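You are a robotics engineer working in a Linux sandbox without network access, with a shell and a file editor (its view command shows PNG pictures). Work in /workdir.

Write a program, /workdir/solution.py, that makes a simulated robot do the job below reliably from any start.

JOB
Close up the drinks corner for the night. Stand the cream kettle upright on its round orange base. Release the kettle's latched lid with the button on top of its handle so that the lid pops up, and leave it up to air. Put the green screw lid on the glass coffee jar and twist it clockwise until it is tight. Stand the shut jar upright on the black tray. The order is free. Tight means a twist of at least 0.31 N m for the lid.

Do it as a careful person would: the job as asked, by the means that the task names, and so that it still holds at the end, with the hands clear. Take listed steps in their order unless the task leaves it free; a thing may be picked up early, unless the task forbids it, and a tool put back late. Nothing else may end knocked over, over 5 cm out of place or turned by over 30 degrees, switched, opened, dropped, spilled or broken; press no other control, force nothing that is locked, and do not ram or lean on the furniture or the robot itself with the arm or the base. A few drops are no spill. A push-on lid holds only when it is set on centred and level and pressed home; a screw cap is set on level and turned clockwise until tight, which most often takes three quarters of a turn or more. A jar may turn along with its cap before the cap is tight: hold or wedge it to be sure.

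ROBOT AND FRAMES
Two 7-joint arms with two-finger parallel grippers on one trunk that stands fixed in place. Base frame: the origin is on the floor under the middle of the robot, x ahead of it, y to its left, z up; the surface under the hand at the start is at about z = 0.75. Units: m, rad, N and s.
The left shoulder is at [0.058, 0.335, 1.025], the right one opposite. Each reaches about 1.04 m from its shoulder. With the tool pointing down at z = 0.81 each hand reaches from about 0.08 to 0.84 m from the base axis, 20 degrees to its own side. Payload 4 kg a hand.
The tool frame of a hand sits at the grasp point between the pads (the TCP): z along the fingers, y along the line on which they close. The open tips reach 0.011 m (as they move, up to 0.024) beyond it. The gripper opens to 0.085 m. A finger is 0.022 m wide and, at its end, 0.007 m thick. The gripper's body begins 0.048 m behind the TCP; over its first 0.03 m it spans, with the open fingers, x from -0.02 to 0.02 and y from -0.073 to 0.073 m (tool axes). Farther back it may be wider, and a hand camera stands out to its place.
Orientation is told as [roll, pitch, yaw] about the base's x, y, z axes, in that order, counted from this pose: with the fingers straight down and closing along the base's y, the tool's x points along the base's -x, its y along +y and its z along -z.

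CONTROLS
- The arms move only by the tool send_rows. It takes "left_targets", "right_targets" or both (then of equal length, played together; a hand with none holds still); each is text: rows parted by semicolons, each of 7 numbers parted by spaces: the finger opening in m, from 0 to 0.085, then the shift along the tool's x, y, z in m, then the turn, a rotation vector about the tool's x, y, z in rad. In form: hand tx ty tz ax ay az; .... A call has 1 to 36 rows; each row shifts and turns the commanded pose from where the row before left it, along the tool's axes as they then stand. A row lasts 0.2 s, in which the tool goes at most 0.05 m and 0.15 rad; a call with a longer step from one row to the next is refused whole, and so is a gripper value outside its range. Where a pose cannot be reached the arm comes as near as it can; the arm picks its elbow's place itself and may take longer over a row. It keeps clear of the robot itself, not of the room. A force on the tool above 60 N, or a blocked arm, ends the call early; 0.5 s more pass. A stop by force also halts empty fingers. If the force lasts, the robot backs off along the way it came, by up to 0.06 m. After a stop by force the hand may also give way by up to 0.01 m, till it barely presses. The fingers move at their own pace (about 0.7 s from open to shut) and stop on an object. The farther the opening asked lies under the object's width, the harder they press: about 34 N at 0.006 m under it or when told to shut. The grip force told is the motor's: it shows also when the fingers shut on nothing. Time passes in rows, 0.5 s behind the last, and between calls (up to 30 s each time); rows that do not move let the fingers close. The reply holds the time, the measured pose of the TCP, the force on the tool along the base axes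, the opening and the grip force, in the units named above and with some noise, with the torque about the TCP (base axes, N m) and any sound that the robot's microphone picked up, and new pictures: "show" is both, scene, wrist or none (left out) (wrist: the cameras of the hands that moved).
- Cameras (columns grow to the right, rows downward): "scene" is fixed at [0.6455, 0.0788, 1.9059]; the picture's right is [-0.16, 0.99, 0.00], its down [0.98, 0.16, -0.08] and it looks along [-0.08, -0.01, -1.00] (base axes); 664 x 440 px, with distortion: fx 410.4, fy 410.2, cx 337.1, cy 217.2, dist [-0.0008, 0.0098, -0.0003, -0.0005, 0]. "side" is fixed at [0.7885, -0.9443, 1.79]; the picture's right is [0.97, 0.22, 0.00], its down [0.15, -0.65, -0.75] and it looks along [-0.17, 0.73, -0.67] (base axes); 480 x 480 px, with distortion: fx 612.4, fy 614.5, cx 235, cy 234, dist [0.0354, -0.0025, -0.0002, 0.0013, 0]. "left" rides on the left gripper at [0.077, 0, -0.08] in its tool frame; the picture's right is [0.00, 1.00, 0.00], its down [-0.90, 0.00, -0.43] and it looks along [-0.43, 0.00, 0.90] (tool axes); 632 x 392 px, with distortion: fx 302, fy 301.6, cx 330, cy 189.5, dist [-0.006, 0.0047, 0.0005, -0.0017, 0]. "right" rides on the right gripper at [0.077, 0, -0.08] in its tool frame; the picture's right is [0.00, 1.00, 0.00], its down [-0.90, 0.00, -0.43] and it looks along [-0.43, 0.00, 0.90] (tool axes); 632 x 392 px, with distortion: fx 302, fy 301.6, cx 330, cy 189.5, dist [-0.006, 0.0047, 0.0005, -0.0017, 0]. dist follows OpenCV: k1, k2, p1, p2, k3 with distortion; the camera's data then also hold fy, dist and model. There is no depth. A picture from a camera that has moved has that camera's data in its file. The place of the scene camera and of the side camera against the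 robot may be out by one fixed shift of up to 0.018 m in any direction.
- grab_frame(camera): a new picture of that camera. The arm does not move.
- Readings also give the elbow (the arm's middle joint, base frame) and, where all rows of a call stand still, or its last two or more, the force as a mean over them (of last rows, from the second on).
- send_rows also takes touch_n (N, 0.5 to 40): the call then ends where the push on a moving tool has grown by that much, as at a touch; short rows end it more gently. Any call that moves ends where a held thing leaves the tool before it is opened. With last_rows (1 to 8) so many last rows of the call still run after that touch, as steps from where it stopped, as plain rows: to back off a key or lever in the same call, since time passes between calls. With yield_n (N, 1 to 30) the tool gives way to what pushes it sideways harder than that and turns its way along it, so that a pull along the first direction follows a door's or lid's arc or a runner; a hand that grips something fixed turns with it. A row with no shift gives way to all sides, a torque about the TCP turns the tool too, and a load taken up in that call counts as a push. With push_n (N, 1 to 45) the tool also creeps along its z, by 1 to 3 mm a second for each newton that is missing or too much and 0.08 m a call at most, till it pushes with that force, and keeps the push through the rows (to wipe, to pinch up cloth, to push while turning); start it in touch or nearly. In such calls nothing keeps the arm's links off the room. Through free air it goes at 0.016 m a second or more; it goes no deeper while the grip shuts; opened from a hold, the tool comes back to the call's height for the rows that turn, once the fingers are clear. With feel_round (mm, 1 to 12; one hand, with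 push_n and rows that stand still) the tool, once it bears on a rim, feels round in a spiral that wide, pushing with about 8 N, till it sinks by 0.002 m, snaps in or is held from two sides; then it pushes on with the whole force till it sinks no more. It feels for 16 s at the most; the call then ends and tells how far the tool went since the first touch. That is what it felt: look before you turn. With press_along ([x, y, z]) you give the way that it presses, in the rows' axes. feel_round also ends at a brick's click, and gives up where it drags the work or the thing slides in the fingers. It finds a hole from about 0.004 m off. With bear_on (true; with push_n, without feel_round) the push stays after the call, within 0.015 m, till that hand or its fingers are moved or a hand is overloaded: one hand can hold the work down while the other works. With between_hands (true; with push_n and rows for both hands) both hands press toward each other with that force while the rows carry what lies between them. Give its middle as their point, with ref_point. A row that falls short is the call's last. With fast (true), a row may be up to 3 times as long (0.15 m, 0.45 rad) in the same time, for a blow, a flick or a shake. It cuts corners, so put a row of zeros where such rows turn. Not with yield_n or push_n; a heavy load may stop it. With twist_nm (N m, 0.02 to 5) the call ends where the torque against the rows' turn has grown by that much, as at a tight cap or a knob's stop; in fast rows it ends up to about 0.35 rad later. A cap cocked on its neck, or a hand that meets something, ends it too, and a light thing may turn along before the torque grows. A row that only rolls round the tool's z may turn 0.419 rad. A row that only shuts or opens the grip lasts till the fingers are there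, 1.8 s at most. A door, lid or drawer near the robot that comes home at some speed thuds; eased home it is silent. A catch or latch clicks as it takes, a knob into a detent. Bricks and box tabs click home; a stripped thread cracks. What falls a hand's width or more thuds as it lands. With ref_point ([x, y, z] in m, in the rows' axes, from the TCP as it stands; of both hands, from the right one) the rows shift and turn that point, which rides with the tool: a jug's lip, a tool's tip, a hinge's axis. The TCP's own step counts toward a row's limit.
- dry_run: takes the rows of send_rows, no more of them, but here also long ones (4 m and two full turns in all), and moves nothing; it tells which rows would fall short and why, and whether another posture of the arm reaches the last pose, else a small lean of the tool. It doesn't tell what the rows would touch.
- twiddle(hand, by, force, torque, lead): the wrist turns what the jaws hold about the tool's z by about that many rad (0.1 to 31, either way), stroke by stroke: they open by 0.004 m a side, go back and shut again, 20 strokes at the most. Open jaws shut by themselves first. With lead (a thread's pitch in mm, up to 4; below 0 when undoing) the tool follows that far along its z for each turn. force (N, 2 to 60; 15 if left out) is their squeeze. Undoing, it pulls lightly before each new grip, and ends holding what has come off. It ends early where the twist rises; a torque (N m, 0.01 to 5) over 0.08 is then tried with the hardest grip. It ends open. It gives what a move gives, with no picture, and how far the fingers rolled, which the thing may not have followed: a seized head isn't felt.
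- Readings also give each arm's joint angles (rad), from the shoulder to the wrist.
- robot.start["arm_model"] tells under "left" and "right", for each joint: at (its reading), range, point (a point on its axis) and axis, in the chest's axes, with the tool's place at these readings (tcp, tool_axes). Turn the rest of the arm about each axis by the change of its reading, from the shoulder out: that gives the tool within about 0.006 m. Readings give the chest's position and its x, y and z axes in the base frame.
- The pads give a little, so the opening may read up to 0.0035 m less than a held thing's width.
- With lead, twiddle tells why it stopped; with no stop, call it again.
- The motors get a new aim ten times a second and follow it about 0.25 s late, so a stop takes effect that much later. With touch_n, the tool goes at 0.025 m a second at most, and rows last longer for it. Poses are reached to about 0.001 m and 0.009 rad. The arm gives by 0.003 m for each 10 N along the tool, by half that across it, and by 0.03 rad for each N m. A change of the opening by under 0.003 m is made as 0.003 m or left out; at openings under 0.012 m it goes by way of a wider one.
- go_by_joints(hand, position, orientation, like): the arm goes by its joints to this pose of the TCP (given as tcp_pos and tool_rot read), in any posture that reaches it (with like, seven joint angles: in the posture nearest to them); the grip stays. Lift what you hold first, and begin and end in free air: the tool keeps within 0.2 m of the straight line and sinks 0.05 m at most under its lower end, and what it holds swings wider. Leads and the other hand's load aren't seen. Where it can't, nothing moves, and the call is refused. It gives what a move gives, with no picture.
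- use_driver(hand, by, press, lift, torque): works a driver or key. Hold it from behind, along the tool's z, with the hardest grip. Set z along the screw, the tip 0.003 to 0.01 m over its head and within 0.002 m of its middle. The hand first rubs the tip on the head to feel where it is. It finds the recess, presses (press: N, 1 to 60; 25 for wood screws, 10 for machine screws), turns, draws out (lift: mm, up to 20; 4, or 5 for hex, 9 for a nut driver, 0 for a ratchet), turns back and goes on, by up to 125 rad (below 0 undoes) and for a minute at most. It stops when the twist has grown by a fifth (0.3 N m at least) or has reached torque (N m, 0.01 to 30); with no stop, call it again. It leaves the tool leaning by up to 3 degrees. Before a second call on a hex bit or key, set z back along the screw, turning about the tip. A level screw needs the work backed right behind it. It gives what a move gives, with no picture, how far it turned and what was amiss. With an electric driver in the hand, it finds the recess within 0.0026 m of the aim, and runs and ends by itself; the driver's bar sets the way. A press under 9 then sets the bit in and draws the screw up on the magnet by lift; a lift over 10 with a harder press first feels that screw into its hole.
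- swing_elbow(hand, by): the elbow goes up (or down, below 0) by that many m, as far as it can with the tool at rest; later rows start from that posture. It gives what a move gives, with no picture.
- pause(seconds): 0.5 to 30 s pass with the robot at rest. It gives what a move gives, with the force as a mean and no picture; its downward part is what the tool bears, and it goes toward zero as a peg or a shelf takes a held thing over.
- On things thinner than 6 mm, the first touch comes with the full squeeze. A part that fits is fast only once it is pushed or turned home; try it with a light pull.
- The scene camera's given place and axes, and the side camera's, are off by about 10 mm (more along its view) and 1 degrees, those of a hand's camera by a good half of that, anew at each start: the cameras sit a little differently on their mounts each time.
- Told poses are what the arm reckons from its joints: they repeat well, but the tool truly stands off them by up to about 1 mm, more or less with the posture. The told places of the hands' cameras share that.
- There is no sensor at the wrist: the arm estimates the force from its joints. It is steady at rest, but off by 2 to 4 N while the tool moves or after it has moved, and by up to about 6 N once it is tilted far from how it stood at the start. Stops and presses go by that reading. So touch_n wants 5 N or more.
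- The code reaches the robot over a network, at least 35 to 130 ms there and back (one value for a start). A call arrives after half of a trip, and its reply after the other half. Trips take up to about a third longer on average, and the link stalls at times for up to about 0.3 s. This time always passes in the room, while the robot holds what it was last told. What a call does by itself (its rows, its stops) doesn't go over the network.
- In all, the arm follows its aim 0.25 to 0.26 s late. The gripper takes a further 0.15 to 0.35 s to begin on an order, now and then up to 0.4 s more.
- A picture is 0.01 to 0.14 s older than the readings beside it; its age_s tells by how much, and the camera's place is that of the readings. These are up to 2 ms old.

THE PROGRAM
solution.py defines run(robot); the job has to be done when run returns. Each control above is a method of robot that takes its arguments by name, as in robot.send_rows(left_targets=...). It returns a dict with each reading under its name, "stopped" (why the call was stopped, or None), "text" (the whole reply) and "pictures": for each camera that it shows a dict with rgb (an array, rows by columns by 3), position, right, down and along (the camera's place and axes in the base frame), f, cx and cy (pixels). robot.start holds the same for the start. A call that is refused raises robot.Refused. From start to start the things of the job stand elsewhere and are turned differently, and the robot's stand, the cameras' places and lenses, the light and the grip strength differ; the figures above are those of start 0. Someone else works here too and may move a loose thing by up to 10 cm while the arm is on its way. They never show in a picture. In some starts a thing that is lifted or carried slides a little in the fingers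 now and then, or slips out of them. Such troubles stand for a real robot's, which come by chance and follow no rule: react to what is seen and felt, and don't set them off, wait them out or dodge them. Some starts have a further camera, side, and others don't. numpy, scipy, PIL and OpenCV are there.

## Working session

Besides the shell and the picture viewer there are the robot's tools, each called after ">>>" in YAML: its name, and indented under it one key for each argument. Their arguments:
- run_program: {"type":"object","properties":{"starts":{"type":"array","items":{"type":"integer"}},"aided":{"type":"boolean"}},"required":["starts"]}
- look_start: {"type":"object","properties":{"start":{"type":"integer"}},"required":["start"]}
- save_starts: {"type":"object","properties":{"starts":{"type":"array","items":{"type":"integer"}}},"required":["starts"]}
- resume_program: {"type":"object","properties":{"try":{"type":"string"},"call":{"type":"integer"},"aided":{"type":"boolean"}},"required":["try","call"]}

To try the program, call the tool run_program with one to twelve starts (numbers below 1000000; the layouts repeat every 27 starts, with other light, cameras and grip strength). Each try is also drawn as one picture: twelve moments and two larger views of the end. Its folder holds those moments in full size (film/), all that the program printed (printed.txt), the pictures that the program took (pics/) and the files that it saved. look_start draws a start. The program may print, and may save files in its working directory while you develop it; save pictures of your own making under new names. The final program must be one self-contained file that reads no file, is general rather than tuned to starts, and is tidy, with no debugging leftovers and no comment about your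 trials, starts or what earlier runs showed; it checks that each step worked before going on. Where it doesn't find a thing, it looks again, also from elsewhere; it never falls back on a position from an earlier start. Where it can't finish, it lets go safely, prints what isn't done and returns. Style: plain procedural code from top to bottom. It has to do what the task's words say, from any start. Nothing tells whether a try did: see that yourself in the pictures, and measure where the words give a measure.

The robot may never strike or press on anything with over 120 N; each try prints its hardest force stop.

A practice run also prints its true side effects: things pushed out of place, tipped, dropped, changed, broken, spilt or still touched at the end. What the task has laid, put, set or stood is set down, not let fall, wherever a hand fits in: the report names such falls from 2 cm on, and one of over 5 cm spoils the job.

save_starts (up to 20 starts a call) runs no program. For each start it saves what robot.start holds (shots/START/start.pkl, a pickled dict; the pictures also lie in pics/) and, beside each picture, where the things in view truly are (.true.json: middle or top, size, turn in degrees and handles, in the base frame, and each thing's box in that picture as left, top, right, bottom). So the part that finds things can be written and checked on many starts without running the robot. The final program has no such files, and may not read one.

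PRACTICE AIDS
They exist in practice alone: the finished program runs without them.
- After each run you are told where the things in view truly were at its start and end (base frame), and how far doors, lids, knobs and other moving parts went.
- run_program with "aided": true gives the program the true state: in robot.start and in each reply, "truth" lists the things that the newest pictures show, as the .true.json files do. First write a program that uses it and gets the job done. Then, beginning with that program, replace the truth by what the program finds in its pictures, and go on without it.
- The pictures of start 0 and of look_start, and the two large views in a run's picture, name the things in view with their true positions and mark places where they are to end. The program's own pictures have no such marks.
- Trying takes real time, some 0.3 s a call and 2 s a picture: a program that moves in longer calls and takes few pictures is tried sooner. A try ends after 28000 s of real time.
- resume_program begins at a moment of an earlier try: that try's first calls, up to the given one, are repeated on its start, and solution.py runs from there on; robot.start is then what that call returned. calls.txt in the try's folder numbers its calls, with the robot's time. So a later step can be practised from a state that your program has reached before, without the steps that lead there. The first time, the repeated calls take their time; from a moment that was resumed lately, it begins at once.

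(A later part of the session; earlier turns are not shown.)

>>> run_program:
  starts: [1080,1082,1084,1086,1087,1089,1090,1095,1097,1098,1101,1102]

```text
start 1080: the program ran to its end; ended at 476 s after 267 calls; force stops 0; side effects: none; picture: runs/044_start1080/film.png
truly, at the start (base frame, m): electric kettle middle [0.74, 0.123, 0.824], turned -90.0 degrees; kettle base top [0.933, 0.252, 0.766], turned -9.0 degrees; kettle lid middle [0.74, 0.14, 0.896], turned to 0.0 degrees (shut 0.0, open 80.0); coffee jar middle [0.383, 0.208, 0.804], turned 120.0 degrees; tea tray top [0.479, -0.115, 0.755], turned 96.0 degrees; desk light switch rocker middle [0.23, 0.484, 1.143], turned to 7.0 degrees (shut -7.0, open 7.0); leather tray middle [0.479, -0.115, 0.761], turned 96.0 degrees; lid middle [0.52, 0.2, 0.763], turned -90.0 degrees; kettle lid button middle [0.74, 0.067, 0.898], slid to -0.0 (shut 0.0, open 0.003); mobile phone middle [0.713, 0.329, 0.755], turned -84.0 degrees
truly, at the end (base frame, m): electric kettle middle [0.931, 0.237, 0.84], turned -103.0 degrees; kettle base top [0.933, 0.252, 0.766], turned -9.0 degrees; kettle lid middle [0.924, 0.205, 0.973], turned to 80.0 degrees (shut 0.0, open 80.0); coffee jar middle [0.483, -0.119, 0.809], turned 110.0 degrees; tea tray top [0.479, -0.115, 0.755], turned 96.0 degrees; teaspoon middle [0.682, -0.678, 0.757], turned -2.0 degrees; lid middle [0.483, -0.119, 0.854], turned 83.0 degrees; cleaning cloth middle [0.795, -0.511, 0.755], its own corners [[0.647, -0.462, 0.751], [0.783, -0.645, 0.751], [0.926, -0.57, 0.754], [0.794, -0.392, 0.773]], 66% lying open; kettle lid button middle [0.919, 0.182, 0.914], slid to -0.0 (shut 0.0, open 0.003); desk light switch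 rocker middle [0.23, 0.484, 1.143], turned to 7.0 degrees (shut -7.0, open 7.0)
truly, parts that move: kettle lid turns from 0 (shut) to 80 (open) degrees: 0 at the start, 0 to 80 on the way, 80 at the end; desk light switch rocker turns from -7 (shut) to 7 (open) degrees: 7 at the start, 7 to 7 on the way, 7 at the end; kettle lid button slides from 0 (shut) to 3 (open) mm: -0 at the start, -0 to 0.3 on the way, -0 at the end; kettle switch turns from 0 (shut) to 14 (open) degrees: -0 at the start, -0 to -0 on the way, 0 at the end; earbud case lid turns from 0 (shut) to 100 (open) degrees: -0 at the start, -0 to -0 on the way, -0 at the end
sv6 cal7/1.3 MOVED tray [-6,-22] 1 t92 feel6 turned269 F27/26 The lid is screwed on with 0.67 N m.
Setback: the right arm did not get where it was sent.
  at t256 pic31 ['jar_to_tray', 'carry', 'by_joints'] stopped (right hand): the held thing left the tool; the commanded pose is now the measured one
retrace low31 z-9 slid kettle [0,2,-11] (2.5/0.51) low14 (5.4/0.11) z11 Done: screwing the lid tight on the jar.
Done: standing the shut jar on the tray.
Done: standing the kettle on its base.
Done: popping the kettle's lid.

start 1082: the program ran to its end; ended at 464 s after 248 calls; force stops 0; side effects: none; picture: runs/044_start1082/film.png
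truly, at the start (base frame, m): electric kettle middle [0.755, 0.231, 0.824], turned 158.0 degrees; kettle base top [0.967, 0.241, 0.766], turned 126.0 degrees; kettle lid middle [0.77, 0.225, 0.896], turned to 0.0 degrees (shut 0.0, open 80.0); coffee jar middle [0.521, 0.105, 0.804], turned 112.0 degrees; tea tray top [0.53, -0.129, 0.755], turned -92.0 degrees; leather tray middle [0.53, -0.129, 0.761], turned -92.0 degrees; lid middle [0.47, 0.25, 0.763], turned -90.0 degrees; kettle lid button middle [0.703, 0.252, 0.898], slid to -0.0 (shut 0.0, open 0.003)
truly, at the end (base frame, m): electric kettle middle [0.932, 0.256, 0.84], turned 129.0 degrees; kettle base top [0.942, 0.242, 0.766], turned 125.0 degrees; kettle lid middle [0.912, 0.281, 0.973], turned to 80.0 degrees (shut 0.0, open 80.0); coffee jar middle [0.529, -0.131, 0.809], turned 107.0 degrees; tea tray top [0.53, -0.129, 0.755], turned -93.0 degrees; teaspoon middle [0.632, -0.628, 0.757], turned -2.0 degrees; tea bag middle [0.597, -0.71, 0.76]; tea bag middle [0.66, -0.708, 0.76]; bamboo dish middle [0.66, -0.708, 0.757], turned -89.0 degrees; cleaning cloth middle [0.745, -0.461, 0.755], its own corners [[0.597, -0.412, 0.751], [0.733, -0.595, 0.751], [0.876, -0.52, 0.754], [0.744, -0.342, 0.773]], 66% lying open; lid middle [0.529, -0.131, 0.853], turned 38.0 degrees; tea bag middle [0.723, -0.706, 0.76]; kettle lid button middle [0.897, 0.299, 0.914], slid to -0.0 (shut 0.0, open 0.003)
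truly, parts that move: kettle lid turns from 0 (shut) to 80 (open) degrees: 0 at the start, 0 to 80 on the way, 80 at the end; kettle lid button slides from 0 (shut) to 3 (open) mm: -0 at the start, -0 to 3 on the way, -0 at the end; kettle switch turns from 0 (shut) to 14 (open) degrees: -0 at the start, -0 to -0 on the way, 0 at the end; earbud case lid turns from 0 (shut) to 100 (open) degrees: -0 at the start, -0 to -0 on the way, -0 at the end
sv6 sv6 MOVED jar [-103,339] 9 t99 cal7/0.6 slid lid [-1,0,6] turned275 F21/21 The lid is screwed on with 0.51 N m.
z-1 pull_base z0 slid kettle [3,-1,-4] slid kettle [-1,0,-2] (4.7/0.39) low23 (6.6/0.27) low16 (9.2/0.05) z17 Done: screwing the lid tight on the jar.
Done: standing the shut jar on the tray.
Done: standing the kettle on its base.
Done: popping the kettle's lid.

start 1084: the program ran to its end; ended at 528 s after 299 calls; force stops 0; side effects: none; picture: runs/044_start1084/film.png
truly, at the start (base frame, m): electric kettle middle [0.639, 0.148, 0.824], turned 28.0 degrees; kettle base top [0.912, 0.405, 0.766], turned -90.0 degrees; kettle lid middle [0.624, 0.14, 0.896], turned to 0.0 degrees (shut 0.0, open 80.0); coffee jar middle [0.337, 0.051, 0.804], turned -63.0 degrees; tea tray top [0.502, -0.185, 0.755], turned -79.0 degrees; desk light switch rocker middle [0.18, 0.484, 1.143], turned to 7.0 degrees (shut -7.0, open 7.0); kettle lid button middle [0.688, 0.174, 0.898], slid to -0.0 (shut 0.0, open 0.003); lid middle [0.47, 0.2, 0.763], turned -90.0 degrees; leather tray middle [0.502, -0.185, 0.761], turned -79.0 degrees
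truly, at the end (base frame, m): electric kettle middle [0.974, 0.368, 0.84], turned -109.0 degrees; kettle base top [0.912, 0.404, 0.766], turned -90.0 degrees; kettle lid middle [0.992, 0.327, 0.971], turned to 80.0 degrees (shut 0.0, open 80.0); coffee jar middle [0.502, -0.187, 0.809], turned -68.0 degrees; tea tray top [0.502, -0.185, 0.755], turned -79.0 degrees; teaspoon middle [0.632, -0.678, 0.757], turned -2.0 degrees; lid middle [0.502, -0.187, 0.854], turned 77.0 degrees; cleaning cloth middle [0.745, -0.511, 0.755], its own corners [[0.597, -0.462, 0.751], [0.733, -0.645, 0.751], [0.876, -0.57, 0.754], [0.744, -0.392, 0.773]], 66% lying open; tea bag middle [0.597, -0.76, 0.76]; tea bag middle [0.66, -0.758, 0.76]; bamboo dish middle [0.66, -0.758, 0.757], turned -89.0 degrees; mobile phone middle [0.663, 0.329, 0.755], turned -84.0 degrees
truly, parts that move: kettle lid turns from 0 (shut) to 80 (open) degrees: 0 at the start, 0 to 80 on the way, 80 at the end; desk light switch rocker turns from -7 (shut) to 7 (open) degrees: 7 at the start, 7 to 7 on the way, 7 at the end; kettle lid button slides from 0 (shut) to 3 (open) mm: -0 at the start, -0 to 0.8 on the way, -0 at the end; kettle switch turns from 0 (shut) to 14 (open) degrees: -0 at the start, -0 to -0 on the way, -0 at the end; earbud case lid turns from 0 (shut) to 100 (open) degrees: -0 at the start, -0 to -0 on the way, -0 at the end; top desk drawer slides from 0 (shut) to 360 (open) mm: 0 at the start, 0 to 0 on the way, 0 at the end; middle desk drawer slides from 0 (shut) to 360 (open) mm: 0 at the start, 0 to 0 on the way, 0 at the end
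sv6 cal7/0.8 REF slid lid [1,-1,4] feel6 turned262 F41/42 The lid is screwed on with 0.65 N m.
z-3 turn_kettle z-5 slid kettle [4,-8,-19] slid kettle [1,-10,-18] slid kettle [0,-6,-20] slid kettle [1,-10,-17] (5.5/0.55) low35 Setback: the left hand met something on its way.
  at t420 pic61 ['kettle_to_base', 'seat_kettle', 'reach'] stopped in row 1 (left hand): the held thing left the tool; the commanded pose is now the measured one
(-0.8/0.09) low-31 (-1.1/0.22) MOVED kettle [94,-31] 2 t469 z-9 Setback: the cord on the base is out of reach.
  at t471 pic66 ['kettle_to_base', 'g', 'sweep_base'] None
z-4 Setback: the cord on the base is out of reach.
  at t481 pic69 ['kettle_to_base', 'g', 'sweep_base'] None
z-4 Setback: the cord on the base is out of reach.
  at t490 pic72 ['kettle_to_base', 'g', 'sweep_base'] None
z-8 Setback: the cord on the base is out of reach.
  at t499 pic75 ['kettle_to_base', 'g', 'sweep_base'] None
Done: screwing the lid tight on the jar.
Done: standing the shut jar on the tray.
Not done: standing the kettle on its base.
Done: popping the kettle's lid.

start 1086: the program ran to its end; ended at 492 s after 297 calls; force stops 0; side effects: none; picture: runs/044_start1086/film.png
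truly, at the start (base frame, m): electric kettle middle [0.704, 0.175, 0.824], turned -175.0 degrees; kettle base top [0.862, 0.405, 0.766], turned -90.0 degrees; kettle lid middle [0.72, 0.177, 0.896], turned to 0.0 degrees (shut 0.0, open 80.0); coffee jar middle [0.347, 0.238, 0.804], turned 87.0 degrees; tea tray top [0.504, -0.191, 0.755], turned -73.0 degrees; kettle lid button middle [0.648, 0.17, 0.898], slid to -0.0 (shut 0.0, open 0.003); mobile phone middle [0.613, 0.329, 0.755], turned -84.0 degrees; lid middle [0.42, 0.2, 0.763], turned -90.0 degrees; earbud case lid middle [0.732, 0.396, 0.77], turned to -0.0 degrees (shut 0.0, open 100.0); earbud case middle [0.732, 0.396, 0.757], turned -66.0 degrees; leather tray middle [0.504, -0.191, 0.761], turned -73.0 degrees
truly, at the end (base frame, m): electric kettle middle [0.849, 0.414, 0.84], turned 156.0 degrees; kettle base top [0.862, 0.405, 0.766], turned -90.0 degrees; kettle lid middle [0.819, 0.427, 0.973], turned to 80.0 degrees (shut 0.0, open 80.0); coffee jar middle [0.503, -0.192, 0.809], turned 117.0 degrees; tea tray top [0.504, -0.191, 0.755], turned -73.0 degrees; teaspoon middle [0.582, -0.678, 0.757], turned -2.0 degrees; cleaning cloth middle [0.695, -0.511, 0.755], its own corners [[0.547, -0.462, 0.751], [0.683, -0.645, 0.751], [0.826, -0.57, 0.754], [0.694, -0.392, 0.773]], 66% lying open; lid middle [0.503, -0.192, 0.853], turned 132.0 degrees; tea bag middle [0.547, -0.76, 0.76]; tea bag middle [0.61, -0.758, 0.76]; bamboo dish middle [0.61, -0.758, 0.757], turned -89.0 degrees; mobile phone middle [0.613, 0.329, 0.755], turned -84.0 degrees; kettle lid button middle [0.797, 0.436, 0.914], slid to -0.0 (shut 0.0, open 0.003); tea bag middle [0.673, -0.756, 0.76]
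truly, parts that move: kettle lid turns from 0 (shut) to 80 (open) degrees: 0 at the start, 0 to 80 on the way, 80 at the end; kettle lid button slides from 0 (shut) to 3 (open) mm: -0 at the start, -0 to 3 on the way, -0 at the end; earbud case lid turns from 0 (shut) to 100 (open) degrees: -0 at the start, -0 to -0 on the way, -0 at the end; kettle switch turns from 0 (shut) to 14 (open) degrees: -0 at the start, -0 to -0 on the way, 0 at the end
sv6 cal5/0.6 turned272 F43/42 The lid is screwed on with 1.31 N m.
z-9 sv6 MOVED base [242,649] 10 t320 turn_kettle z-7 Setback: the left hand met something on its way.
  at t374 pic57 ['kettle_to_base', 'take_kettle', 'reach'] stopped in row 8 (left hand): the held thing left the tool; the commanded pose is now the measured one
retrace (5.2/0.37) low-1 (7.9/0.01) z-8 (6.0/0.19) low15 (8.7/0.14) z9 Done: screwing the lid tight on the jar.
Done: standing the shut jar on the tray.
Done: standing the kettle on its base.
Done: popping the kettle's lid.

start 1087: the program ran to its end; ended at 419 s after 225 calls; force stops 0; side effects: none; picture: runs/044_start1087/film.png
truly, at the start (base frame, m): electric kettle middle [0.632, 0.165, 0.824], turned 173.0 degrees; kettle base top [0.862, 0.405, 0.766], turned -90.0 degrees; kettle lid middle [0.648, 0.163, 0.896], turned to 0.0 degrees (shut 0.0, open 80.0); coffee jar middle [0.341, 0.309, 0.804], turned -46.0 degrees; tea tray top [0.343, -0.15, 0.755], turned -89.0 degrees; kettle lid button middle [0.576, 0.172, 0.898], slid to -0.0 (shut 0.0, open 0.003); lid middle [0.42, 0.2, 0.763], turned -90.0 degrees; leather tray middle [0.343, -0.15, 0.761], turned -89.0 degrees; mobile phone middle [0.613, 0.329, 0.755], turned -84.0 degrees; kettle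 switch middle [0.57, 0.173, 0.765], turned to -0.0 degrees (shut 0.0, open 14.0)
truly, at the end (base frame, m): electric kettle middle [0.846, 0.414, 0.84], turned 156.0 degrees; kettle base top [0.862, 0.405, 0.766], turned -90.0 degrees; kettle lid middle [0.817, 0.427, 0.973], turned to 80.0 degrees (shut 0.0, open 80.0); coffee jar middle [0.341, -0.148, 0.809], turned 5.0 degrees; tea tray top [0.343, -0.15, 0.755], turned -89.0 degrees; teaspoon middle [0.582, -0.678, 0.757], turned -2.0 degrees; cleaning cloth middle [0.695, -0.511, 0.755], its own corners [[0.547, -0.462, 0.751], [0.683, -0.645, 0.751], [0.826, -0.57, 0.754], [0.694, -0.392, 0.773]], 66% lying open; tea bag middle [0.547, -0.76, 0.76]; tea bag middle [0.61, -0.758, 0.76]; bamboo dish middle [0.61, -0.758, 0.757], turned -89.0 degrees; mobile phone middle [0.613, 0.329, 0.755], turned -84.0 degrees; kettle lid button middle [0.795, 0.437, 0.914], slid to -0.0 (shut 0.0, open 0.003); tea bag middle [0.673, -0.756, 0.76]
truly, parts that move: kettle lid turns from 0 (shut) to 80 (open) degrees: 0 at the start, 0 to 80 on the way, 80 at the end; kettle lid button slides from 0 (shut) to 3 (open) mm: -0 at the start, -0 to 0.7 on the way, -0 at the end; kettle switch turns from 0 (shut) to 14 (open) degrees: -0 at the start, -0 to -0 on the way, 0 at the end; earbud case lid turns from 0 (shut) to 100 (open) degrees: -0 at the start, -0 to -0 on the way, -0 at the end; top desk drawer slides from 0 (shut) to 360 (open) mm: 0 at the start, 0 to 0 on the way, 0 at the end; middle desk drawer slides from 0 (shut) to 360 (open) mm: 0 at the start, 0 to 0 on the way, 0 at the end
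sv6 cal7/1.3 feel19 turned275 F39/36 The lid is screwed on with 0.94 N m.
REF slid jar [1,-3,-2] z-1 slid kettle [-4,2,1] (4.0/0.31) low16 (6.7/0.02) z16 Done: screwing the lid tight on the jar.
Done: standing the shut jar on the tray.
Done: standing the kettle on its base.
Done: popping the kettle's lid.

start 1089: the program ran to its end; ended at 407 s after 236 calls; force stops 0; side effects: none; picture: runs/044_start1089/film.png
truly, at the start (base frame, m): electric kettle middle [0.678, 0.141, 0.824], turned 81.0 degrees; kettle base top [0.934, 0.216, 0.766], turned -31.0 degrees; kettle lid middle [0.675, 0.125, 0.896], turned to 0.0 degrees (shut 0.0, open 80.0); coffee jar middle [0.4, 0.107, 0.804], turned 12.0 degrees; tea tray top [0.443, -0.202, 0.755], turned -175.0 degrees; kettle lid button middle [0.687, 0.196, 0.898], slid to -0.0 (shut 0.0, open 0.003); desk light switch rocker middle [0.18, 0.484, 1.143], turned to 7.0 degrees (shut -7.0, open 7.0); lid middle [0.47, 0.2, 0.763], turned -90.0 degrees; mobile phone middle [0.663, 0.329, 0.755], turned -84.0 degrees; kettle switch middle [0.688, 0.202, 0.765], turned to -0.0 degrees (shut 0.0, open 14.0); leather tray middle [0.443, -0.202, 0.761], turned -175.0 degrees
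truly, at the end (base frame, m): electric kettle middle [0.924, 0.23, 0.84], turned 128.0 degrees; kettle base top [0.934, 0.216, 0.766], turned -31.0 degrees; kettle lid middle [0.904, 0.255, 0.973], turned to 80.0 degrees (shut 0.0, open 80.0); coffee jar middle [0.443, -0.204, 0.809], turned 12.0 degrees; tea tray top [0.443, -0.202, 0.755], turned -175.0 degrees; lid middle [0.443, -0.204, 0.853], turned 57.0 degrees; teaspoon middle [0.632, -0.678, 0.757], turned -2.0 degrees; cleaning cloth middle [0.745, -0.511, 0.755], its own corners [[0.597, -0.462, 0.751], [0.733, -0.645, 0.751], [0.876, -0.57, 0.754], [0.744, -0.392, 0.773]], 66% lying open; tea bag middle [0.597, -0.76, 0.76]; kettle lid button middle [0.889, 0.274, 0.914], slid to -0.0 (shut 0.0, open 0.003); tea bag middle [0.66, -0.758, 0.76]; bamboo dish middle [0.66, -0.758, 0.757], turned -89.0 degrees; mobile phone middle [0.663, 0.329, 0.755], turned -84.0 degrees
truly, parts that move: kettle lid turns from 0 (shut) to 80 (open) degrees: 0 at the start, 0 to 80 on the way, 80 at the end; kettle lid button slides from 0 (shut) to 3 (open) mm: -0 at the start, -0 to 0.6 on the way, -0 at the end; desk light switch rocker turns from -7 (shut) to 7 (open) degrees: 7 at the start, 7 to 7 on the way, 7 at the end; kettle switch turns from 0 (shut) to 14 (open) degrees: -0 at the start, -0 to -0 on the way, 0 at the end; earbud case lid turns from 0 (shut) to 100 (open) degrees: -0 at the start, -0 to -0 on the way, -0 at the end
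sv6 cal5/0.9 MOVED tray [-52,36] 2 t104 turned273 F30/30 The lid is screwed on with 0.71 N m.
z-8 (4.4/0.45) low23 (5.5/0.11) low15 (8.0/0.25) z10 Done: screwing the lid tight on the jar.
Done: standing the shut jar on the tray.
Done: standing the kettle on its base.
Done: popping the kettle's lid.

start 1090: the program ran to its end; ended at 374 s after 196 calls; force stops 0; side effects: none; picture: runs/044_start1090/film.png
truly, at the start (base frame, m): electric kettle middle [0.682, 0.166, 0.824], turned -69.0 degrees; kettle base top [0.926, 0.226, 0.766], turned 44.0 degrees; kettle lid middle [0.676, 0.181, 0.896], turned to 0.0 degrees (shut 0.0, open 80.0); coffee jar middle [0.388, -0.053, 0.804], turned -159.0 degrees; tea tray top [0.63, -0.095, 0.755], turned -3.0 degrees; lid middle [0.52, 0.2, 0.763], turned -90.0 degrees; kettle lid button middle [0.702, 0.113, 0.898], slid to -0.0 (shut 0.0, open 0.003)
truly, at the end (base frame, m): electric kettle middle [0.922, 0.208, 0.84], turned -107.0 degrees; kettle base top [0.926, 0.226, 0.766], turned 44.0 degrees; kettle lid middle [0.913, 0.177, 0.973], turned to 80.0 degrees (shut 0.0, open 80.0); coffee jar middle [0.63, -0.098, 0.809], turned -158.0 degrees; tea tray top [0.63, -0.095, 0.755], turned -3.0 degrees; lid middle [0.63, -0.098, 0.854], turned 34.0 degrees; teaspoon middle [0.682, -0.678, 0.757], turned -2.0 degrees; kettle lid button middle [0.906, 0.154, 0.914], slid to -0.0 (shut 0.0, open 0.003); cleaning cloth middle [0.795, -0.511, 0.755], its own corners [[0.647, -0.462, 0.751], [0.783, -0.645, 0.751], [0.926, -0.57, 0.754], [0.794, -0.392, 0.773]], 66% lying open
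truly, parts that move: kettle lid turns from 0 (shut) to 80 (open) degrees: 0 at the start, 0 to 80 on the way, 80 at the end; kettle lid button slides from 0 (shut) to 3 (open) mm: -0 at the start, -0 to 2.8 on the way, -0 at the end; kettle switch turns from 0 (shut) to 14 (open) degrees: -0 at the start, -0 to -0 on the way, 0 at the end; earbud case lid turns from 0 (shut) to 100 (open) degrees: -0 at the start, -0 to -0 on the way, -0 at the end; top desk drawer slides from 0 (shut) to 360 (open) mm: 0 at the start, 0 to 0 on the way, 0 at the end; middle desk drawer slides from 0 (shut) to 360 (open) mm: 0 at the start, 0 to 0 on the way, 0 at the end
sv6 cal7/1.0 feel7 turned264 F32/32 The lid is screwed on with 0.66 N m.
z-4 (6.0/0.31) low16 (8.1/0.29) z16 Done: screwing the lid tight on the jar.
Done: standing the shut jar on the tray.
Done: standing the kettle on its base.
Done: popping the kettle's lid.

start 1095: the program ran to its end; ended at 384 s after 208 calls; force stops 0; side effects: none; picture: runs/044_start1095/film.png
truly, at the start (base frame, m): electric kettle middle [0.69, 0.123, 0.824], turned -90.0 degrees; kettle base top [0.912, 0.405, 0.766], turned -90.0 degrees; kettle lid middle [0.69, 0.14, 0.896], turned to 0.0 degrees (shut 0.0, open 80.0); coffee jar middle [0.565, 0.063, 0.804], turned -61.0 degrees; tea tray top [0.472, -0.237, 0.755], turned 9.0 degrees; lid middle [0.47, 0.2, 0.763], turned -90.0 degrees; desk light switch rocker middle [0.18, 0.484, 1.143], turned to 7.0 degrees (shut -7.0, open 7.0); kettle lid button middle [0.69, 0.067, 0.898], slid to -0.0 (shut 0.0, open 0.003); leather tray middle [0.472, -0.237, 0.761], turned 9.0 degrees; mobile phone middle [0.663, 0.329, 0.755], turned -84.0 degrees
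truly, at the end (base frame, m): electric kettle middle [0.916, 0.389, 0.84], turned -85.0 degrees; kettle base top [0.912, 0.405, 0.766], turned -90.0 degrees; kettle lid middle [0.918, 0.357, 0.973], turned to 80.0 degrees (shut 0.0, open 80.0); coffee jar middle [0.476, -0.24, 0.809], turned -51.0 degrees; tea tray top [0.472, -0.237, 0.755], turned 9.0 degrees; lid middle [0.476, -0.24, 0.853], turned 39.0 degrees; teaspoon middle [0.632, -0.678, 0.757], turned -2.0 degrees; cleaning cloth middle [0.745, -0.511, 0.755], its own corners [[0.597, -0.462, 0.751], [0.733, -0.645, 0.751], [0.876, -0.57, 0.754], [0.744, -0.392, 0.773]], 66% lying open; tea bag middle [0.597, -0.76, 0.76]; leather tray middle [0.472, -0.237, 0.761], turned 9.0 degrees; tea bag middle [0.66, -0.758, 0.76]; bamboo dish middle [0.66, -0.758, 0.757], turned -89.0 degrees; mobile phone middle [0.663, 0.329, 0.755], turned -84.0 degrees
truly, parts that move: kettle lid turns from 0 (shut) to 80 (open) degrees: 0 at the start, 0 to 80 on the way, 80 at the end; desk light switch rocker turns from -7 (shut) to 7 (open) degrees: 7 at the start, 7 to 7 on the way, 7 at the end; kettle lid button slides from 0 (shut) to 3 (open) mm: -0 at the start, -0 to 0.6 on the way, -0 at the end; kettle switch turns from 0 (shut) to 14 (open) degrees: -0 at the start, -0 to -0 on the way, 0 at the end; earbud case lid turns from 0 (shut) to 100 (open) degrees: -0 at the start, -0 to -0 on the way, -0 at the end; top desk drawer slides from 0 (shut) to 360 (open) mm: 0 at the start, 0 to 0 on the way, 0 at the end; middle desk drawer slides from 0 (shut) to 360 (open) mm: 0 at the start, 0 to 0 on the way, 0 at the end
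sv6 cal7/0.5 slid lid [-1,-1,4] feel18 slid lid [-1,0,7] turned278 F25/24 The lid is screwed on with 0.60 N m.
slid jar [1,4,-3] z-7 (5.4/0.57) low14 (8.1/0.31) z10 Done: screwing the lid tight on the jar.
Done: standing the shut jar on the tray.
Done: standing the kettle on its base.
Done: popping the kettle's lid.

start 1097: the program ran to its end; ended at 625 s after 328 calls; force stops 0; side effects: none; picture: runs/044_start1097/film.png
truly, at the start (base frame, m): electric kettle middle [0.599, 0.168, 0.824], turned 80.0 degrees; kettle base top [0.844, 0.181, 0.766], turned -79.0 degrees; kettle lid middle [0.596, 0.152, 0.896], turned to 0.0 degrees (shut 0.0, open 80.0); coffee jar middle [0.292, 0.178, 0.804], turned 124.0 degrees; tea tray top [0.356, -0.292, 0.755], turned 96.0 degrees; desk light switch rocker middle [0.13, 0.484, 1.143], turned to 7.0 degrees (shut -7.0, open 7.0); kettle lid button middle [0.609, 0.223, 0.898], slid to -0.0 (shut 0.0, open 0.003); lid middle [0.42, 0.2, 0.763], turned -90.0 degrees; leather tray middle [0.356, -0.292, 0.761], turned 96.0 degrees
truly, at the end (base frame, m): electric kettle middle [0.832, 0.195, 0.84], turned 132.0 degrees; kettle base top [0.844, 0.184, 0.766], turned -81.0 degrees; kettle lid middle [0.811, 0.219, 0.973], turned to 80.0 degrees (shut 0.0, open 80.0); coffee jar middle [0.356, -0.296, 0.809], turned 111.0 degrees; tea tray top [0.356, -0.292, 0.755], turned 96.0 degrees; lid middle [0.356, -0.296, 0.853], turned 89.0 degrees; kettle lid button middle [0.795, 0.236, 0.914], slid to -0.0 (shut 0.0, open 0.003); teaspoon middle [0.582, -0.678, 0.757], turned -2.0 degrees; cleaning cloth middle [0.695, -0.511, 0.755], its own corners [[0.547, -0.462, 0.751], [0.683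, -0.645, 0.751], [0.826, -0.57, 0.754], [0.694, -0.392, 0.773]], 66% lying open; tea bag middle [0.547, -0.76, 0.76]; tea bag middle [0.61, -0.758, 0.76]; bamboo dish middle [0.61, -0.758, 0.757], turned -89.0 degrees; leather tray middle [0.356, -0.292, 0.761], turned 96.0 degrees; mobile phone middle [0.613, 0.329, 0.755], turned -84.0 degrees; tea bag middle [0.673, -0.756, 0.76]; kettle switch middle [0.791, 0.241, 0.781], turned to 0.0 degrees (shut 0.0, open 14.0)
truly, parts that move: kettle lid turns from 0 (shut) to 80 (open) degrees: 0 at the start, 0 to 80 on the way, 80 at the end; desk light switch rocker turns from -7 (shut) to 7 (open) degrees: 7 at the start, 7 to 7 on the way, 7 at the end; kettle lid button slides from 0 (shut) to 3 (open) mm: -0 at the start, -0 to 0.8 on the way, -0 at the end; kettle switch turns from 0 (shut) to 14 (open) degrees: -0 at the start, -0 to -0 on the way, 0 at the end; earbud case lid turns from 0 (shut) to 100 (open) degrees: -0 at the start, -0 to -0 on the way, -0 at the end; top desk drawer slides from 0 (shut) to 360 (open) mm: 0 at the start, 0 to 0 on the way, 0 at the end
sv6 cal7/0.9 MOVED jar [-5,3] 2 t138 turned270 F21/20 The lid is screwed on with 0.56 N m.
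Setback: the right arm did not get where it was sent.
  at t285 pic33 ['jar_to_tray', 'carry', 'by_joints'] stopped (right hand): the held thing left the tool; the commanded pose is now the measured one
slid jar [-5,9,-35] low41 MOVED jar [2,-92] 2 t327 z-6 turn_kettle z-7 Setback: the left hand met something on its way.
  at t500 pic61 ['kettle_to_base', 'take_kettle', 'reach'] stopped in row 4 (left hand): the held thing left the tool; the commanded pose is now the measured one
(4.4/0.10) low11 (6.0/0.39) z-6 slid kettle [3,-5,-12] slid kettle [-1,1,-9] (5.1/0.57) low19 (6.2/0.07) slid kettle [-5,5,-9] z9 Done: screwing the lid tight on the jar.
Done: standing the shut jar on the tray.
Done: standing the kettle on its base.
Done: popping the kettle's lid.

start 1098: the program ran to its end; ended at 872 s after 608 calls; force stops 0; side effects: none; picture: runs/044_start1098/film.png
truly, at the start (base frame, m): electric kettle middle [0.66, 0.182, 0.824], turned -162.0 degrees; kettle base top [0.912, 0.405, 0.766], turned -90.0 degrees; kettle lid middle [0.676, 0.187, 0.896], turned to 0.0 degrees (shut 0.0, open 80.0); coffee jar middle [0.379, 0.244, 0.804], turned -172.0 degrees; tea tray top [0.426, -0.125, 0.755], turned -174.0 degrees; desk light switch rocker middle [0.18, 0.484, 1.143], turned to 7.0 degrees (shut -7.0, open 7.0); kettle lid button middle [0.607, 0.165, 0.898], slid to -0.0 (shut 0.0, open 0.003); leather tray middle [0.426, -0.125, 0.761], turned -174.0 degrees; lid middle [0.47, 0.2, 0.763], turned -90.0 degrees; kettle switch middle [0.601, 0.163, 0.765], turned to -0.0 degrees (shut 0.0, open 14.0); mobile phone middle [0.663, 0.329, 0.755], turned -84.0 degrees
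truly, at the end (base frame, m): electric kettle middle [0.915, 0.389, 0.84], turned -85.0 degrees; kettle base top [0.912, 0.405, 0.766], turned -90.0 degrees; kettle lid middle [0.918, 0.357, 0.973], turned to 80.0 degrees (shut 0.0, open 80.0); coffee jar middle [0.425, -0.124, 0.809], turned -132.0 degrees; tea tray top [0.426, -0.125, 0.755], turned -174.0 degrees; teaspoon middle [0.632, -0.678, 0.757], turned -2.0 degrees; cleaning cloth middle [0.745, -0.511, 0.755], its own corners [[0.597, -0.462, 0.751], [0.733, -0.645, 0.751], [0.876, -0.57, 0.754], [0.744, -0.392, 0.773]], 66% lying open; tea bag middle [0.597, -0.76, 0.76]; bamboo dish middle [0.66, -0.758, 0.757], turned -89.0 degrees; lid middle [0.425, -0.124, 0.854], turned 174.0 degrees; mobile phone middle [0.663, 0.329, 0.755], turned -84.0 degrees
truly, parts that move: kettle lid turns from 0 (shut) to 80 (open) degrees: 0 at the start, 0 to 80 on the way, 80 at the end; desk light switch rocker turns from -7 (shut) to 7 (open) degrees: 7 at the start, 7 to 7 on the way, 7 at the end; kettle lid button slides from 0 (shut) to 3 (open) mm: -0 at the start, -0 to 2.9 on the way, -0 at the end; kettle switch turns from 0 (shut) to 14 (open) degrees: -0 at the start, -0 to -0 on the way, 0 at the end; earbud case lid turns from 0 (shut) to 100 (open) degrees: -0 at the start, -0 to -0 on the way, -0 at the end
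sv6 cal7/0.5 turned263 F36/37 The lid is screwed on with 0.66 N m.
z-0 turn_kettle z-2 slid kettle [4,3,-21] slid kettle [0,0,-19] slid kettle [0,-5,-17] slid kettle [0,-9,-16] (3.5/0.48) low26 (5.1/0.35) low31 (5.9/0.42) low26 (3.2/0.54) low26 (5.1/0.40) low31 (5.4/0.56) low34 (5.2/0.48) low31 (5.5/0.74) low31 (5.4/0.40) low25 (5.5/0.32) low31 (5.3/0.41) low25 (4.3/0.29) low24 (4.6/0.08) low30 (4.7/0.27) low33 (4.3/0.52) low33 (4.6/0.30) low33 (3.8/0.62) low30 (5.0/0.33) low31 (4.5/0.32) low33 (5.1/0.35) low37 (6.2/0.69) low29 (5.4/0.42) low28 (4.7/0.17) low30 (4.6/0.69) low30 (6.5/0.44) low32 (5.6/0.16) low31 (5.3/0.24) low34 Setback: the kettle did not sink onto its base.
  at t592 pic88 ['kettle_to_base', 'seat_kettle'] None
slid kettle [0,0,-25] retrace (2.9/0.65) low0 (6.7/0.26) slid kettle [-9,-7,-15] z-4 Setback: the left hand met something on its way.
  at t668 pic107 ['kettle_to_base', 'take_kettle', 'reach'] stopped in row 9 (left hand): the force on the tool changed by as much as was asked; the commanded pose now lies on the row's line, as far along as the tool got
z-1 Setback: the left hand met something on its way.
  at t705 pic111 ['kettle_to_base', 'take_kettle', 'reach'] stopped in row 9 (left hand): the force on the tool changed by as much as was asked; the commanded pose now lies on the row's line, as far along as the tool got
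z-1 Setback: the left hand met something on its way.
  at t749 pic116 ['kettle_to_base', 'take_kettle', 'reach'] stopped in row 7 (left hand): the held thing left the tool; the commanded pose is now the measured one
slid kettle [2,2,-22] retrace (5.4/0.15) low0 (8.4/0.09) z0 slid kettle [0,3,-7] (5.1/0.28) low15 (7.8/0.17) z13 Done: screwing the lid tight on the jar.
Done: standing the shut jar on the tray.
Done: standing the kettle on its base.
Done: popping the kettle's lid.

start 1101: the program ran to its end; ended at 463 s after 272 calls; force stops 0; side effects: none; picture: runs/044_start1101/film.png
truly, at the start (base frame, m): electric kettle middle [0.661, 0.173, 0.824], turned 67.0 degrees; kettle base top [0.912, 0.455, 0.766], turned -90.0 degrees; kettle lid middle [0.655, 0.158, 0.896], turned to 0.0 degrees (shut 0.0, open 80.0); coffee jar middle [0.361, 0.202, 0.804], turned 127.0 degrees; tea tray top [0.432, -0.257, 0.755], turned 102.0 degrees; leather tray middle [0.432, -0.257, 0.761], turned 102.0 degrees; kettle lid button middle [0.683, 0.225, 0.898], slid to -0.0 (shut 0.0, open 0.003); lid middle [0.47, 0.25, 0.763], turned -90.0 degrees
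truly, at the end (base frame, m): electric kettle middle [0.9, 0.464, 0.84], turned 151.0 degrees; kettle base top [0.912, 0.455, 0.766], turned -90.0 degrees; kettle lid middle [0.871, 0.48, 0.973], turned to 80.0 degrees (shut 0.0, open 80.0); coffee jar middle [0.432, -0.261, 0.809], turned 122.0 degrees; tea tray top [0.432, -0.257, 0.755], turned 102.0 degrees; lid middle [0.432, -0.261, 0.854], turned 89.0 degrees; teaspoon middle [0.632, -0.628, 0.757], turned -2.0 degrees; tea bag middle [0.597, -0.71, 0.76]; tea bag middle [0.66, -0.708, 0.76]; bamboo dish middle [0.66, -0.708, 0.757], turned -89.0 degrees; cleaning cloth middle [0.745, -0.461, 0.755], its own corners [[0.597, -0.412, 0.751], [0.733, -0.595, 0.751], [0.876, -0.52, 0.754], [0.744, -0.342, 0.773]], 66% lying open; leather tray middle [0.432, -0.257, 0.761], turned 102.0 degrees; tea bag middle [0.723, -0.706, 0.76]
truly, parts that move: kettle lid turns from 0 (shut) to 80 (open) degrees: 0 at the start, 0 to 80 on the way, 80 at the end; kettle lid button slides from 0 (shut) to 3 (open) mm: -0 at the start, -0 to 0.5 on the way, -0 at the end; kettle switch turns from 0 (shut) to 14 (open) degrees: -0 at the start, -0 to -0 on the way, 0 at the end; earbud case lid turns from 0 (shut) to 100 (open) degrees: -0 at the start, -0 to -0 on the way, -0 at the end; top desk drawer slides from 0 (shut) to 360 (open) mm: 0 at the start, 0 to 0 on the way, 0 at the end; middle desk drawer slides from 0 (shut) to 360 (open) mm: 0 at the start, 0 to 0 on the way, 0 at the end
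sv6 cal7/0.5 turned265 F43/43 The lid is screwed on with 0.65 N m.
z-9 Setback: the left hand met something on its way.
  at t323 pic46 ['kettle_to_base', 'take_kettle', 'reach'] stopped in row 9 (left hand): the force on the tool changed by as much as was asked; the commanded pose now lies on the row's line, as far along as the tool got
z-8 (4.2/0.28) low25 (6.6/0.27) low15 (9.4/0.09) z10 Done: screwing the lid tight on the jar.
Done: standing the shut jar on the tray.
Done: standing the kettle on its base.
Done: popping the kettle's lid.

start 1102: the program ran to its end; ended at 1439 s after 1051 calls; force stops 0; side effects: none; picture: runs/044_start1102/film.png
truly, at the start (base frame, m): electric kettle middle [0.616, 0.166, 0.824], turned -89.0 degrees; kettle base top [0.81, 0.229, 0.766], turned 130.0 degrees; kettle lid middle [0.616, 0.183, 0.896], turned to 0.0 degrees (shut 0.0, open 80.0); coffee jar middle [0.389, 0.12, 0.804], turned 74.0 degrees; tea tray top [0.52, -0.202, 0.755], turned 5.0 degrees; desk light switch rocker middle [0.13, 0.484, 1.143], turned to 7.0 degrees (shut -7.0, open 7.0); kettle lid button middle [0.618, 0.11, 0.898], slid to -0.0 (shut 0.0, open 0.003); leather tray middle [0.52, -0.202, 0.761], turned 5.0 degrees; lid middle [0.42, 0.2, 0.763], turned -90.0 degrees; kettle switch middle [0.618, 0.104, 0.765], turned to -0.0 degrees (shut 0.0, open 14.0)
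truly, at the end (base frame, m): electric kettle middle [0.626, 0.168, 0.824], turned -90.0 degrees; kettle base top [0.81, 0.229, 0.766], turned 130.0 degrees; kettle lid middle [0.626, 0.136, 0.957], turned to 80.0 degrees (shut 0.0, open 80.0); coffee jar middle [0.389, 0.12, 0.804], turned 74.0 degrees; tea tray top [0.52, -0.202, 0.755], turned 5.0 degrees; kettle lid button middle [0.626, 0.112, 0.898], slid to -0.0 (shut 0.0, open 0.003); teaspoon middle [0.582, -0.678, 0.757], turned -2.0 degrees; cleaning cloth middle [0.695, -0.511, 0.755], its own corners [[0.547, -0.462, 0.751], [0.683, -0.645, 0.751], [0.826, -0.57, 0.754], [0.694, -0.392, 0.773]], 66% lying open; kettle switch middle [0.626, 0.106, 0.765], turned to 0.0 degrees (shut 0.0, open 14.0); lid middle [0.42, 0.2, 0.763], turned -90.0 degrees; tea bag middle [0.547, -0.76, 0.76]; tea bag middle [0.61, -0.758, 0.76]; bamboo dish middle [0.61, -0.758, 0.757], turned -89.0 degrees; mobile phone middle [0.613, 0.329, 0.755], turned -84.0 degrees; tea bag middle [0.673, -0.756, 0.76]
truly, parts that move: kettle lid turns from 0 (shut) to 80 (open) degrees: 0 at the start, 0 to 80 on the way, 80 at the end; desk light switch rocker turns from -7 (shut) to 7 (open) degrees: 7 at the start, 7 to 7 on the way, 7 at the end; kettle lid button slides from 0 (shut) to 3 (open) mm: -0 at the start, -0 to 0.8 on the way, -0 at the end; kettle switch turns from 0 (shut) to 14 (open) degrees: -0 at the start, -0 to -0 on the way, 0 at the end; earbud case lid turns from 0 (shut) to 100 (open) degrees: -0 at the start, -0 to -0 on the way, -0 at the end
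ocate', 'locate'] None
sv6 Setback: the lid is nowhere to be seen.
  at t576 pic121 ['close_jar', 'take_jar', 'locate', 'locate'] None
sv6 Setback: the lid is nowhere to be seen.
  at t648 pic135 ['close_jar', 'take_jar', 'locate', 'locate'] None
sv6 Setback: the lid is nowhere to be seen.
  at t713 pic151 ['close_jar', 'take_jar', 'locate', 'locate'] None
z-23 MOVED base [8,-5] 2 t729 Setback: the kettle is no longer where it was.
  at t740 pic156 ['kettle_to_base', 'take_kettle', 'confirm'] None
z-23 sv6 Setback: the base is nowhere to be seen.
  at t802 pic169 ['kettle_to_base', 'locate', 'locate'] None
z-23 MOVED base [-4,1] 2 t817 solution.py:467: RuntimeWarning: divide by zero encountered in divide
  outermost = ((rays * normals[:, None]).sum(3) / np.abs(rays[..., 2])).argmax(1)
(5.4/0.70) low26 (4.0/0.21) low24 (4.2/0.42) low28 (4.2/0.20) low28 (6.5/0.46) low24 (4.5/0.40) low25 (4.2/0.23) low28 (4.7/0.34) low25 (4.5/0.10) low40 (5.0/0.14) low25 (4.4/0.02) low40 (4.1/0.11) low40 (4.1/0.17) low40 (4.4/0.06) low40 slid kettle [3,7,-12] (4.3/0.13) low40 (4.5/0.12) low40 (4.4/0.15) low40 (4.6/0.04) low40 (4.3/0.24) low37 (4.6/0.11) low40 (4.5/0.01) low40 (4.8/0.07) low40 (4.6/0.12) low40 (4.1/0.16) low40 (4.1/0.20) low40 (4.8/0.06) low40 (4.0/0.05) low39 Setback: the kettle did not sink onto its base.
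  at t1000 pic211 ['kettle_to_base', 'seat_kettle'] None
slid kettle [0,6,-15] retrace (3.6/0.78) low-5 (6.4/0.21) slid kettle [0,0,-7] z-23 MOVED base [3,1] 2 t1051 slid kettle [-1,-4,-5] (3.9/0.75) low27 (4.9/0.56) low25 (5.2/0.47) low28 (5.0/0.49) low28 (5.1/0.42) low25 (4.7/0.48) low25 (5.0/0.44) low28 (5.4/0.42) low25 (2.8/0.50) low29 (4.6/0.24) low25 (5.7/0.47) low29 (5.4/0.56) low28 (5.8/0.44) low26 (5.2/0.63) low25 (2.8/0.49) low29 (5.6/0.14) low26 (6.2/0.37) low29 (6.1/0.54) low29 (5.9/0.21) low29 (5.1/0.26) low25 (4.1/0.50) low30 (5.9/0.39) low29 (4.1/0.23) low30 (4.1/0.07) low36 (6.5/0.23) low27 (4.3/0.13) low36 (4.4/0.11) low33 Setback: the kettle did not sink onto its base.
  at t1305 pic263 ['kettle_to_base', 'seat_kettle'] None
retrace (4.8/0.47) low2 (7.4/0.25) z-21 sv6 Setback: the base is nowhere to be seen.
  at t1389 pic288 ['kettle_to_base', 'locate', 'locate'] None
Setback: the kettle is no longer where it was.
  at t1406 pic291 ['pop_lid', 'press_button', 'confirm'] None
Not done: screwing the lid tight on the jar.
Not done: standing the shut jar on the tray.
Not done: standing the kettle on its base.
Done: popping the kettle's lid.
```

```bash
cd /workdir; head -c 1500 runs/044_start1102/printed.txt; cat dev/sh.py; python dev/sh.py "044_start1102:?" | cut -c1-900
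```

```text
sv6 sv6 Setback: the lid is nowhere to be seen.
  at t105 pic20 ['calibrate', 'locate', 'locate'] None
sv6 Setback: the lid is nowhere to be seen.
  at t171 pic34 ['calibrate', 'locate', 'locate'] None
sv6 Setback: the lid is nowhere to be seen.
  at t249 pic49 ['calibrate', 'locate', 'locate'] None
sv6 Setback: the lid is nowhere to be seen.
  at t310 pic62 ['calibrate', 'locate', 'locate'] None
sv6 Setback: the lid is nowhere to be seen.
  at t375 pic78 ['calibrate', 'locate', 'locate'] None
MOVED tray [43,46] 2 t388 sv6 Setback: the lid is nowhere to be seen.
  at t446 pic93 ['close_jar', 'take_jar', 'locate', 'locate'] None
sv6 Setback: the lid is nowhere to be seen.
  at t514 pic107 ['close_jar', 'take_jar', 'locate', 'locate'] None
sv6 Setback: the lid is nowhere to be seen.
  at t576 pic121 ['close_jar', 'take_jar', 'locate', 'locate'] None
sv6 Setback: the lid is nowhere to be seen.
  at t648 pic135 ['close_jar', 'take_jar', 'locate', 'locate'] None
sv6 Setback: the lid is nowhere to be seen.
  at t713 pic151 ['close_jar', 'take_jar', 'locate', 'locate'] None
z-23 MOVED base [8,-5] 2 t729 Setback: the kettle is no longer where it was.
  at t740 pic156 ['kettle_to_base', 'take_kettle', 'confirm'] None
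z-23 sv6 Setback: the base is nowhere to be seen.
  at t802 pic169 ['kettle_to_base', 'locate', 'locate'] None
z-23 MOVED base [-4,1] 2 t817 solution.py:467: RuntimeWarning: divide by zero encountered in divide
  outermost = ((rays * normals[:, None]).sum(3) / np.abs(raysimport sys; sys.path.insert(0,'/workdir/dev')
from lg import *
import os,glob
if os.path.exists('/workdir/tmp/v.png'): os.remove('/workdir/tmp/v.png')
ims=[];lab=[]
for a in sys.argv[1:]:
    r,ix=a.split(':'); r=os.path.basename(sorted(glob.glob(f'/workdir/runs/*{r}'))[-1]); L=load(r)
    if ix=='?': print(' '.join(f"{i}:{e['tag'].replace(' ','_')}" for i,e in enumerate(L) if i==0 or e['tag']!=L[i-1]['tag'])); continue
    for i in map(int,ix.split(',')): ims.append(np.uint8(255*(L[i]['pic']['rgb']/255)**0.7)); lab.append(f"{r[9:]} {i} {L[i]['tag']}")
if ims: n=len(ims); sheet(ims,2 if n<5 else 3 if n<10 else 4,1 if n<3 else 0.8 if n<5 else 0.66 if n<10 else 0.5,labels=lab)
0:survey 6:locate_jar 7:locate_lid 9:survey 15:locate_lid 20:attempt 21:locate_jar 22:locate_lid 24:survey 30:locate_lid 34:attempt 35:locate_jar 36:locate_lid 38:survey 44:locate_lid 49:attempt 50:locate_jar 51:locate_lid 53:survey 59:locate_lid 62:attempt 63:locate_jar 64:locate_lid 66:survey 72:locate_lid 78:attempt 79:locate_tray 81:locate_lid 83:survey 89:locate_lid 93:attempt 94:locate_tray 95:locate_lid 97:survey 103:locate_lid 107:attempt 108:locate_tray 109:locate_lid 111:survey 117:locate_lid 121:attempt 122:locate_tray 123:locate_lid 125:survey 131:locate_lid 135:attempt 136:locate_tray 137:locate_lid 139:survey 145:locate_lid 151:attempt 152:locate_kettle 153:locate_base 155:confirm_kettle 156:attempt 157:locate_kettle 158:locate_base 160:survey 166:locate_base 169:attempt 170:locate_kettle 171:locate_base 173:confirm_kettle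 174:sunk 211:attempt 212:sunk 223:locate_kettle 224
```

```bash
cd /workdir; python dev/sh.py "044_start1102:0,2,6,7,8,22,152,153,155"; cat dev/lg.py; cat runs/044_start1102/pics/000_left.json 2>/dev/null | head -30; ls runs/044_start1102/pics | head -5
```

```text
import pickle,numpy as np,cv2,sys
from scipy.spatial.transform import Rotation
DOWN=np.diag([-1.,1,-1])
def load(run):
    L=pickle.load(open(f'/workdir/runs/{run}/log.pkl','rb'))
    for e in L:
        e['pic']['rgb']=cv2.imdecode(e['pic']['rgb'],cv2.IMREAD_COLOR); e['T']={t['name']:t for t in e['truth']}
        e['pose']={h:(np.array(e['now'][h+'_tcp_pos']),Rotation.from_euler('xyz',e['now'][h+'_tool_rot']).as_matrix()@DOWN) for h in ('left','right')}
    return L
def sheet(ims,cols=3,scale=0.75,out='/workdir/tmp/v.png',labels=None):
    ims=[cv2.resize(i,None,fx=scale,fy=scale,interpolation=cv2.INTER_AREA if scale<1 else cv2.INTER_CUBIC) for i in ims]
    H=max(i.shape[0] for i in ims); W=max(i.shape[1] for i in ims); rows=-(-len(ims)//cols); S=np.zeros((rows*H,cols*W,3),np.uint8)
    for k,i in enumerate(ims):
        if i.ndim==2: i=np.dstack([i]*3)
        i=np.ascontiguousarray(i)
        if labels: cv2.putText(i,str(labels[k]),(3,13),0,0.45,(255,0,255),1)
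        S[k//cols*H:k//cols*H+i.shape[0],k%cols*W:k%cols*W+i.shape[1]]=i
    cv2.imwrite(out,S[...,::-1])
if __name__=='__main__':
    L=load(sys.argv[1]); sel=[(i,e) for i,e in enumerate(L) if len(sys.argv)<3 or any(t in e['tag'] for t in sys.argv[2].split(','))]
    sheet([e['pic']['rgb'] for i,e in sel],4 if len(sel)>9 else 3,0.6 if len(sel)>9 else 0.8,labels=[f"{i} {e['tag']}" for i,e in sel])
{"position": [0.2794, 0.2925, 1.2522], "right": [0.0009, 1.0, -0.0001], "down": [0.903, -0.0008, 0.4298], "along": [0.4298, -0.0004, -0.903], "f": 302.0, "cx": 330.0, "cy": 189.5, "fy": 301.6, "dist": [-0.006, 0.0047, 0.0005, -0.0017, 0], "model": "radial", "age_s": 0.016}000_left.json
000_left.png
000_right.json
000_right.png
000_scene.json
```

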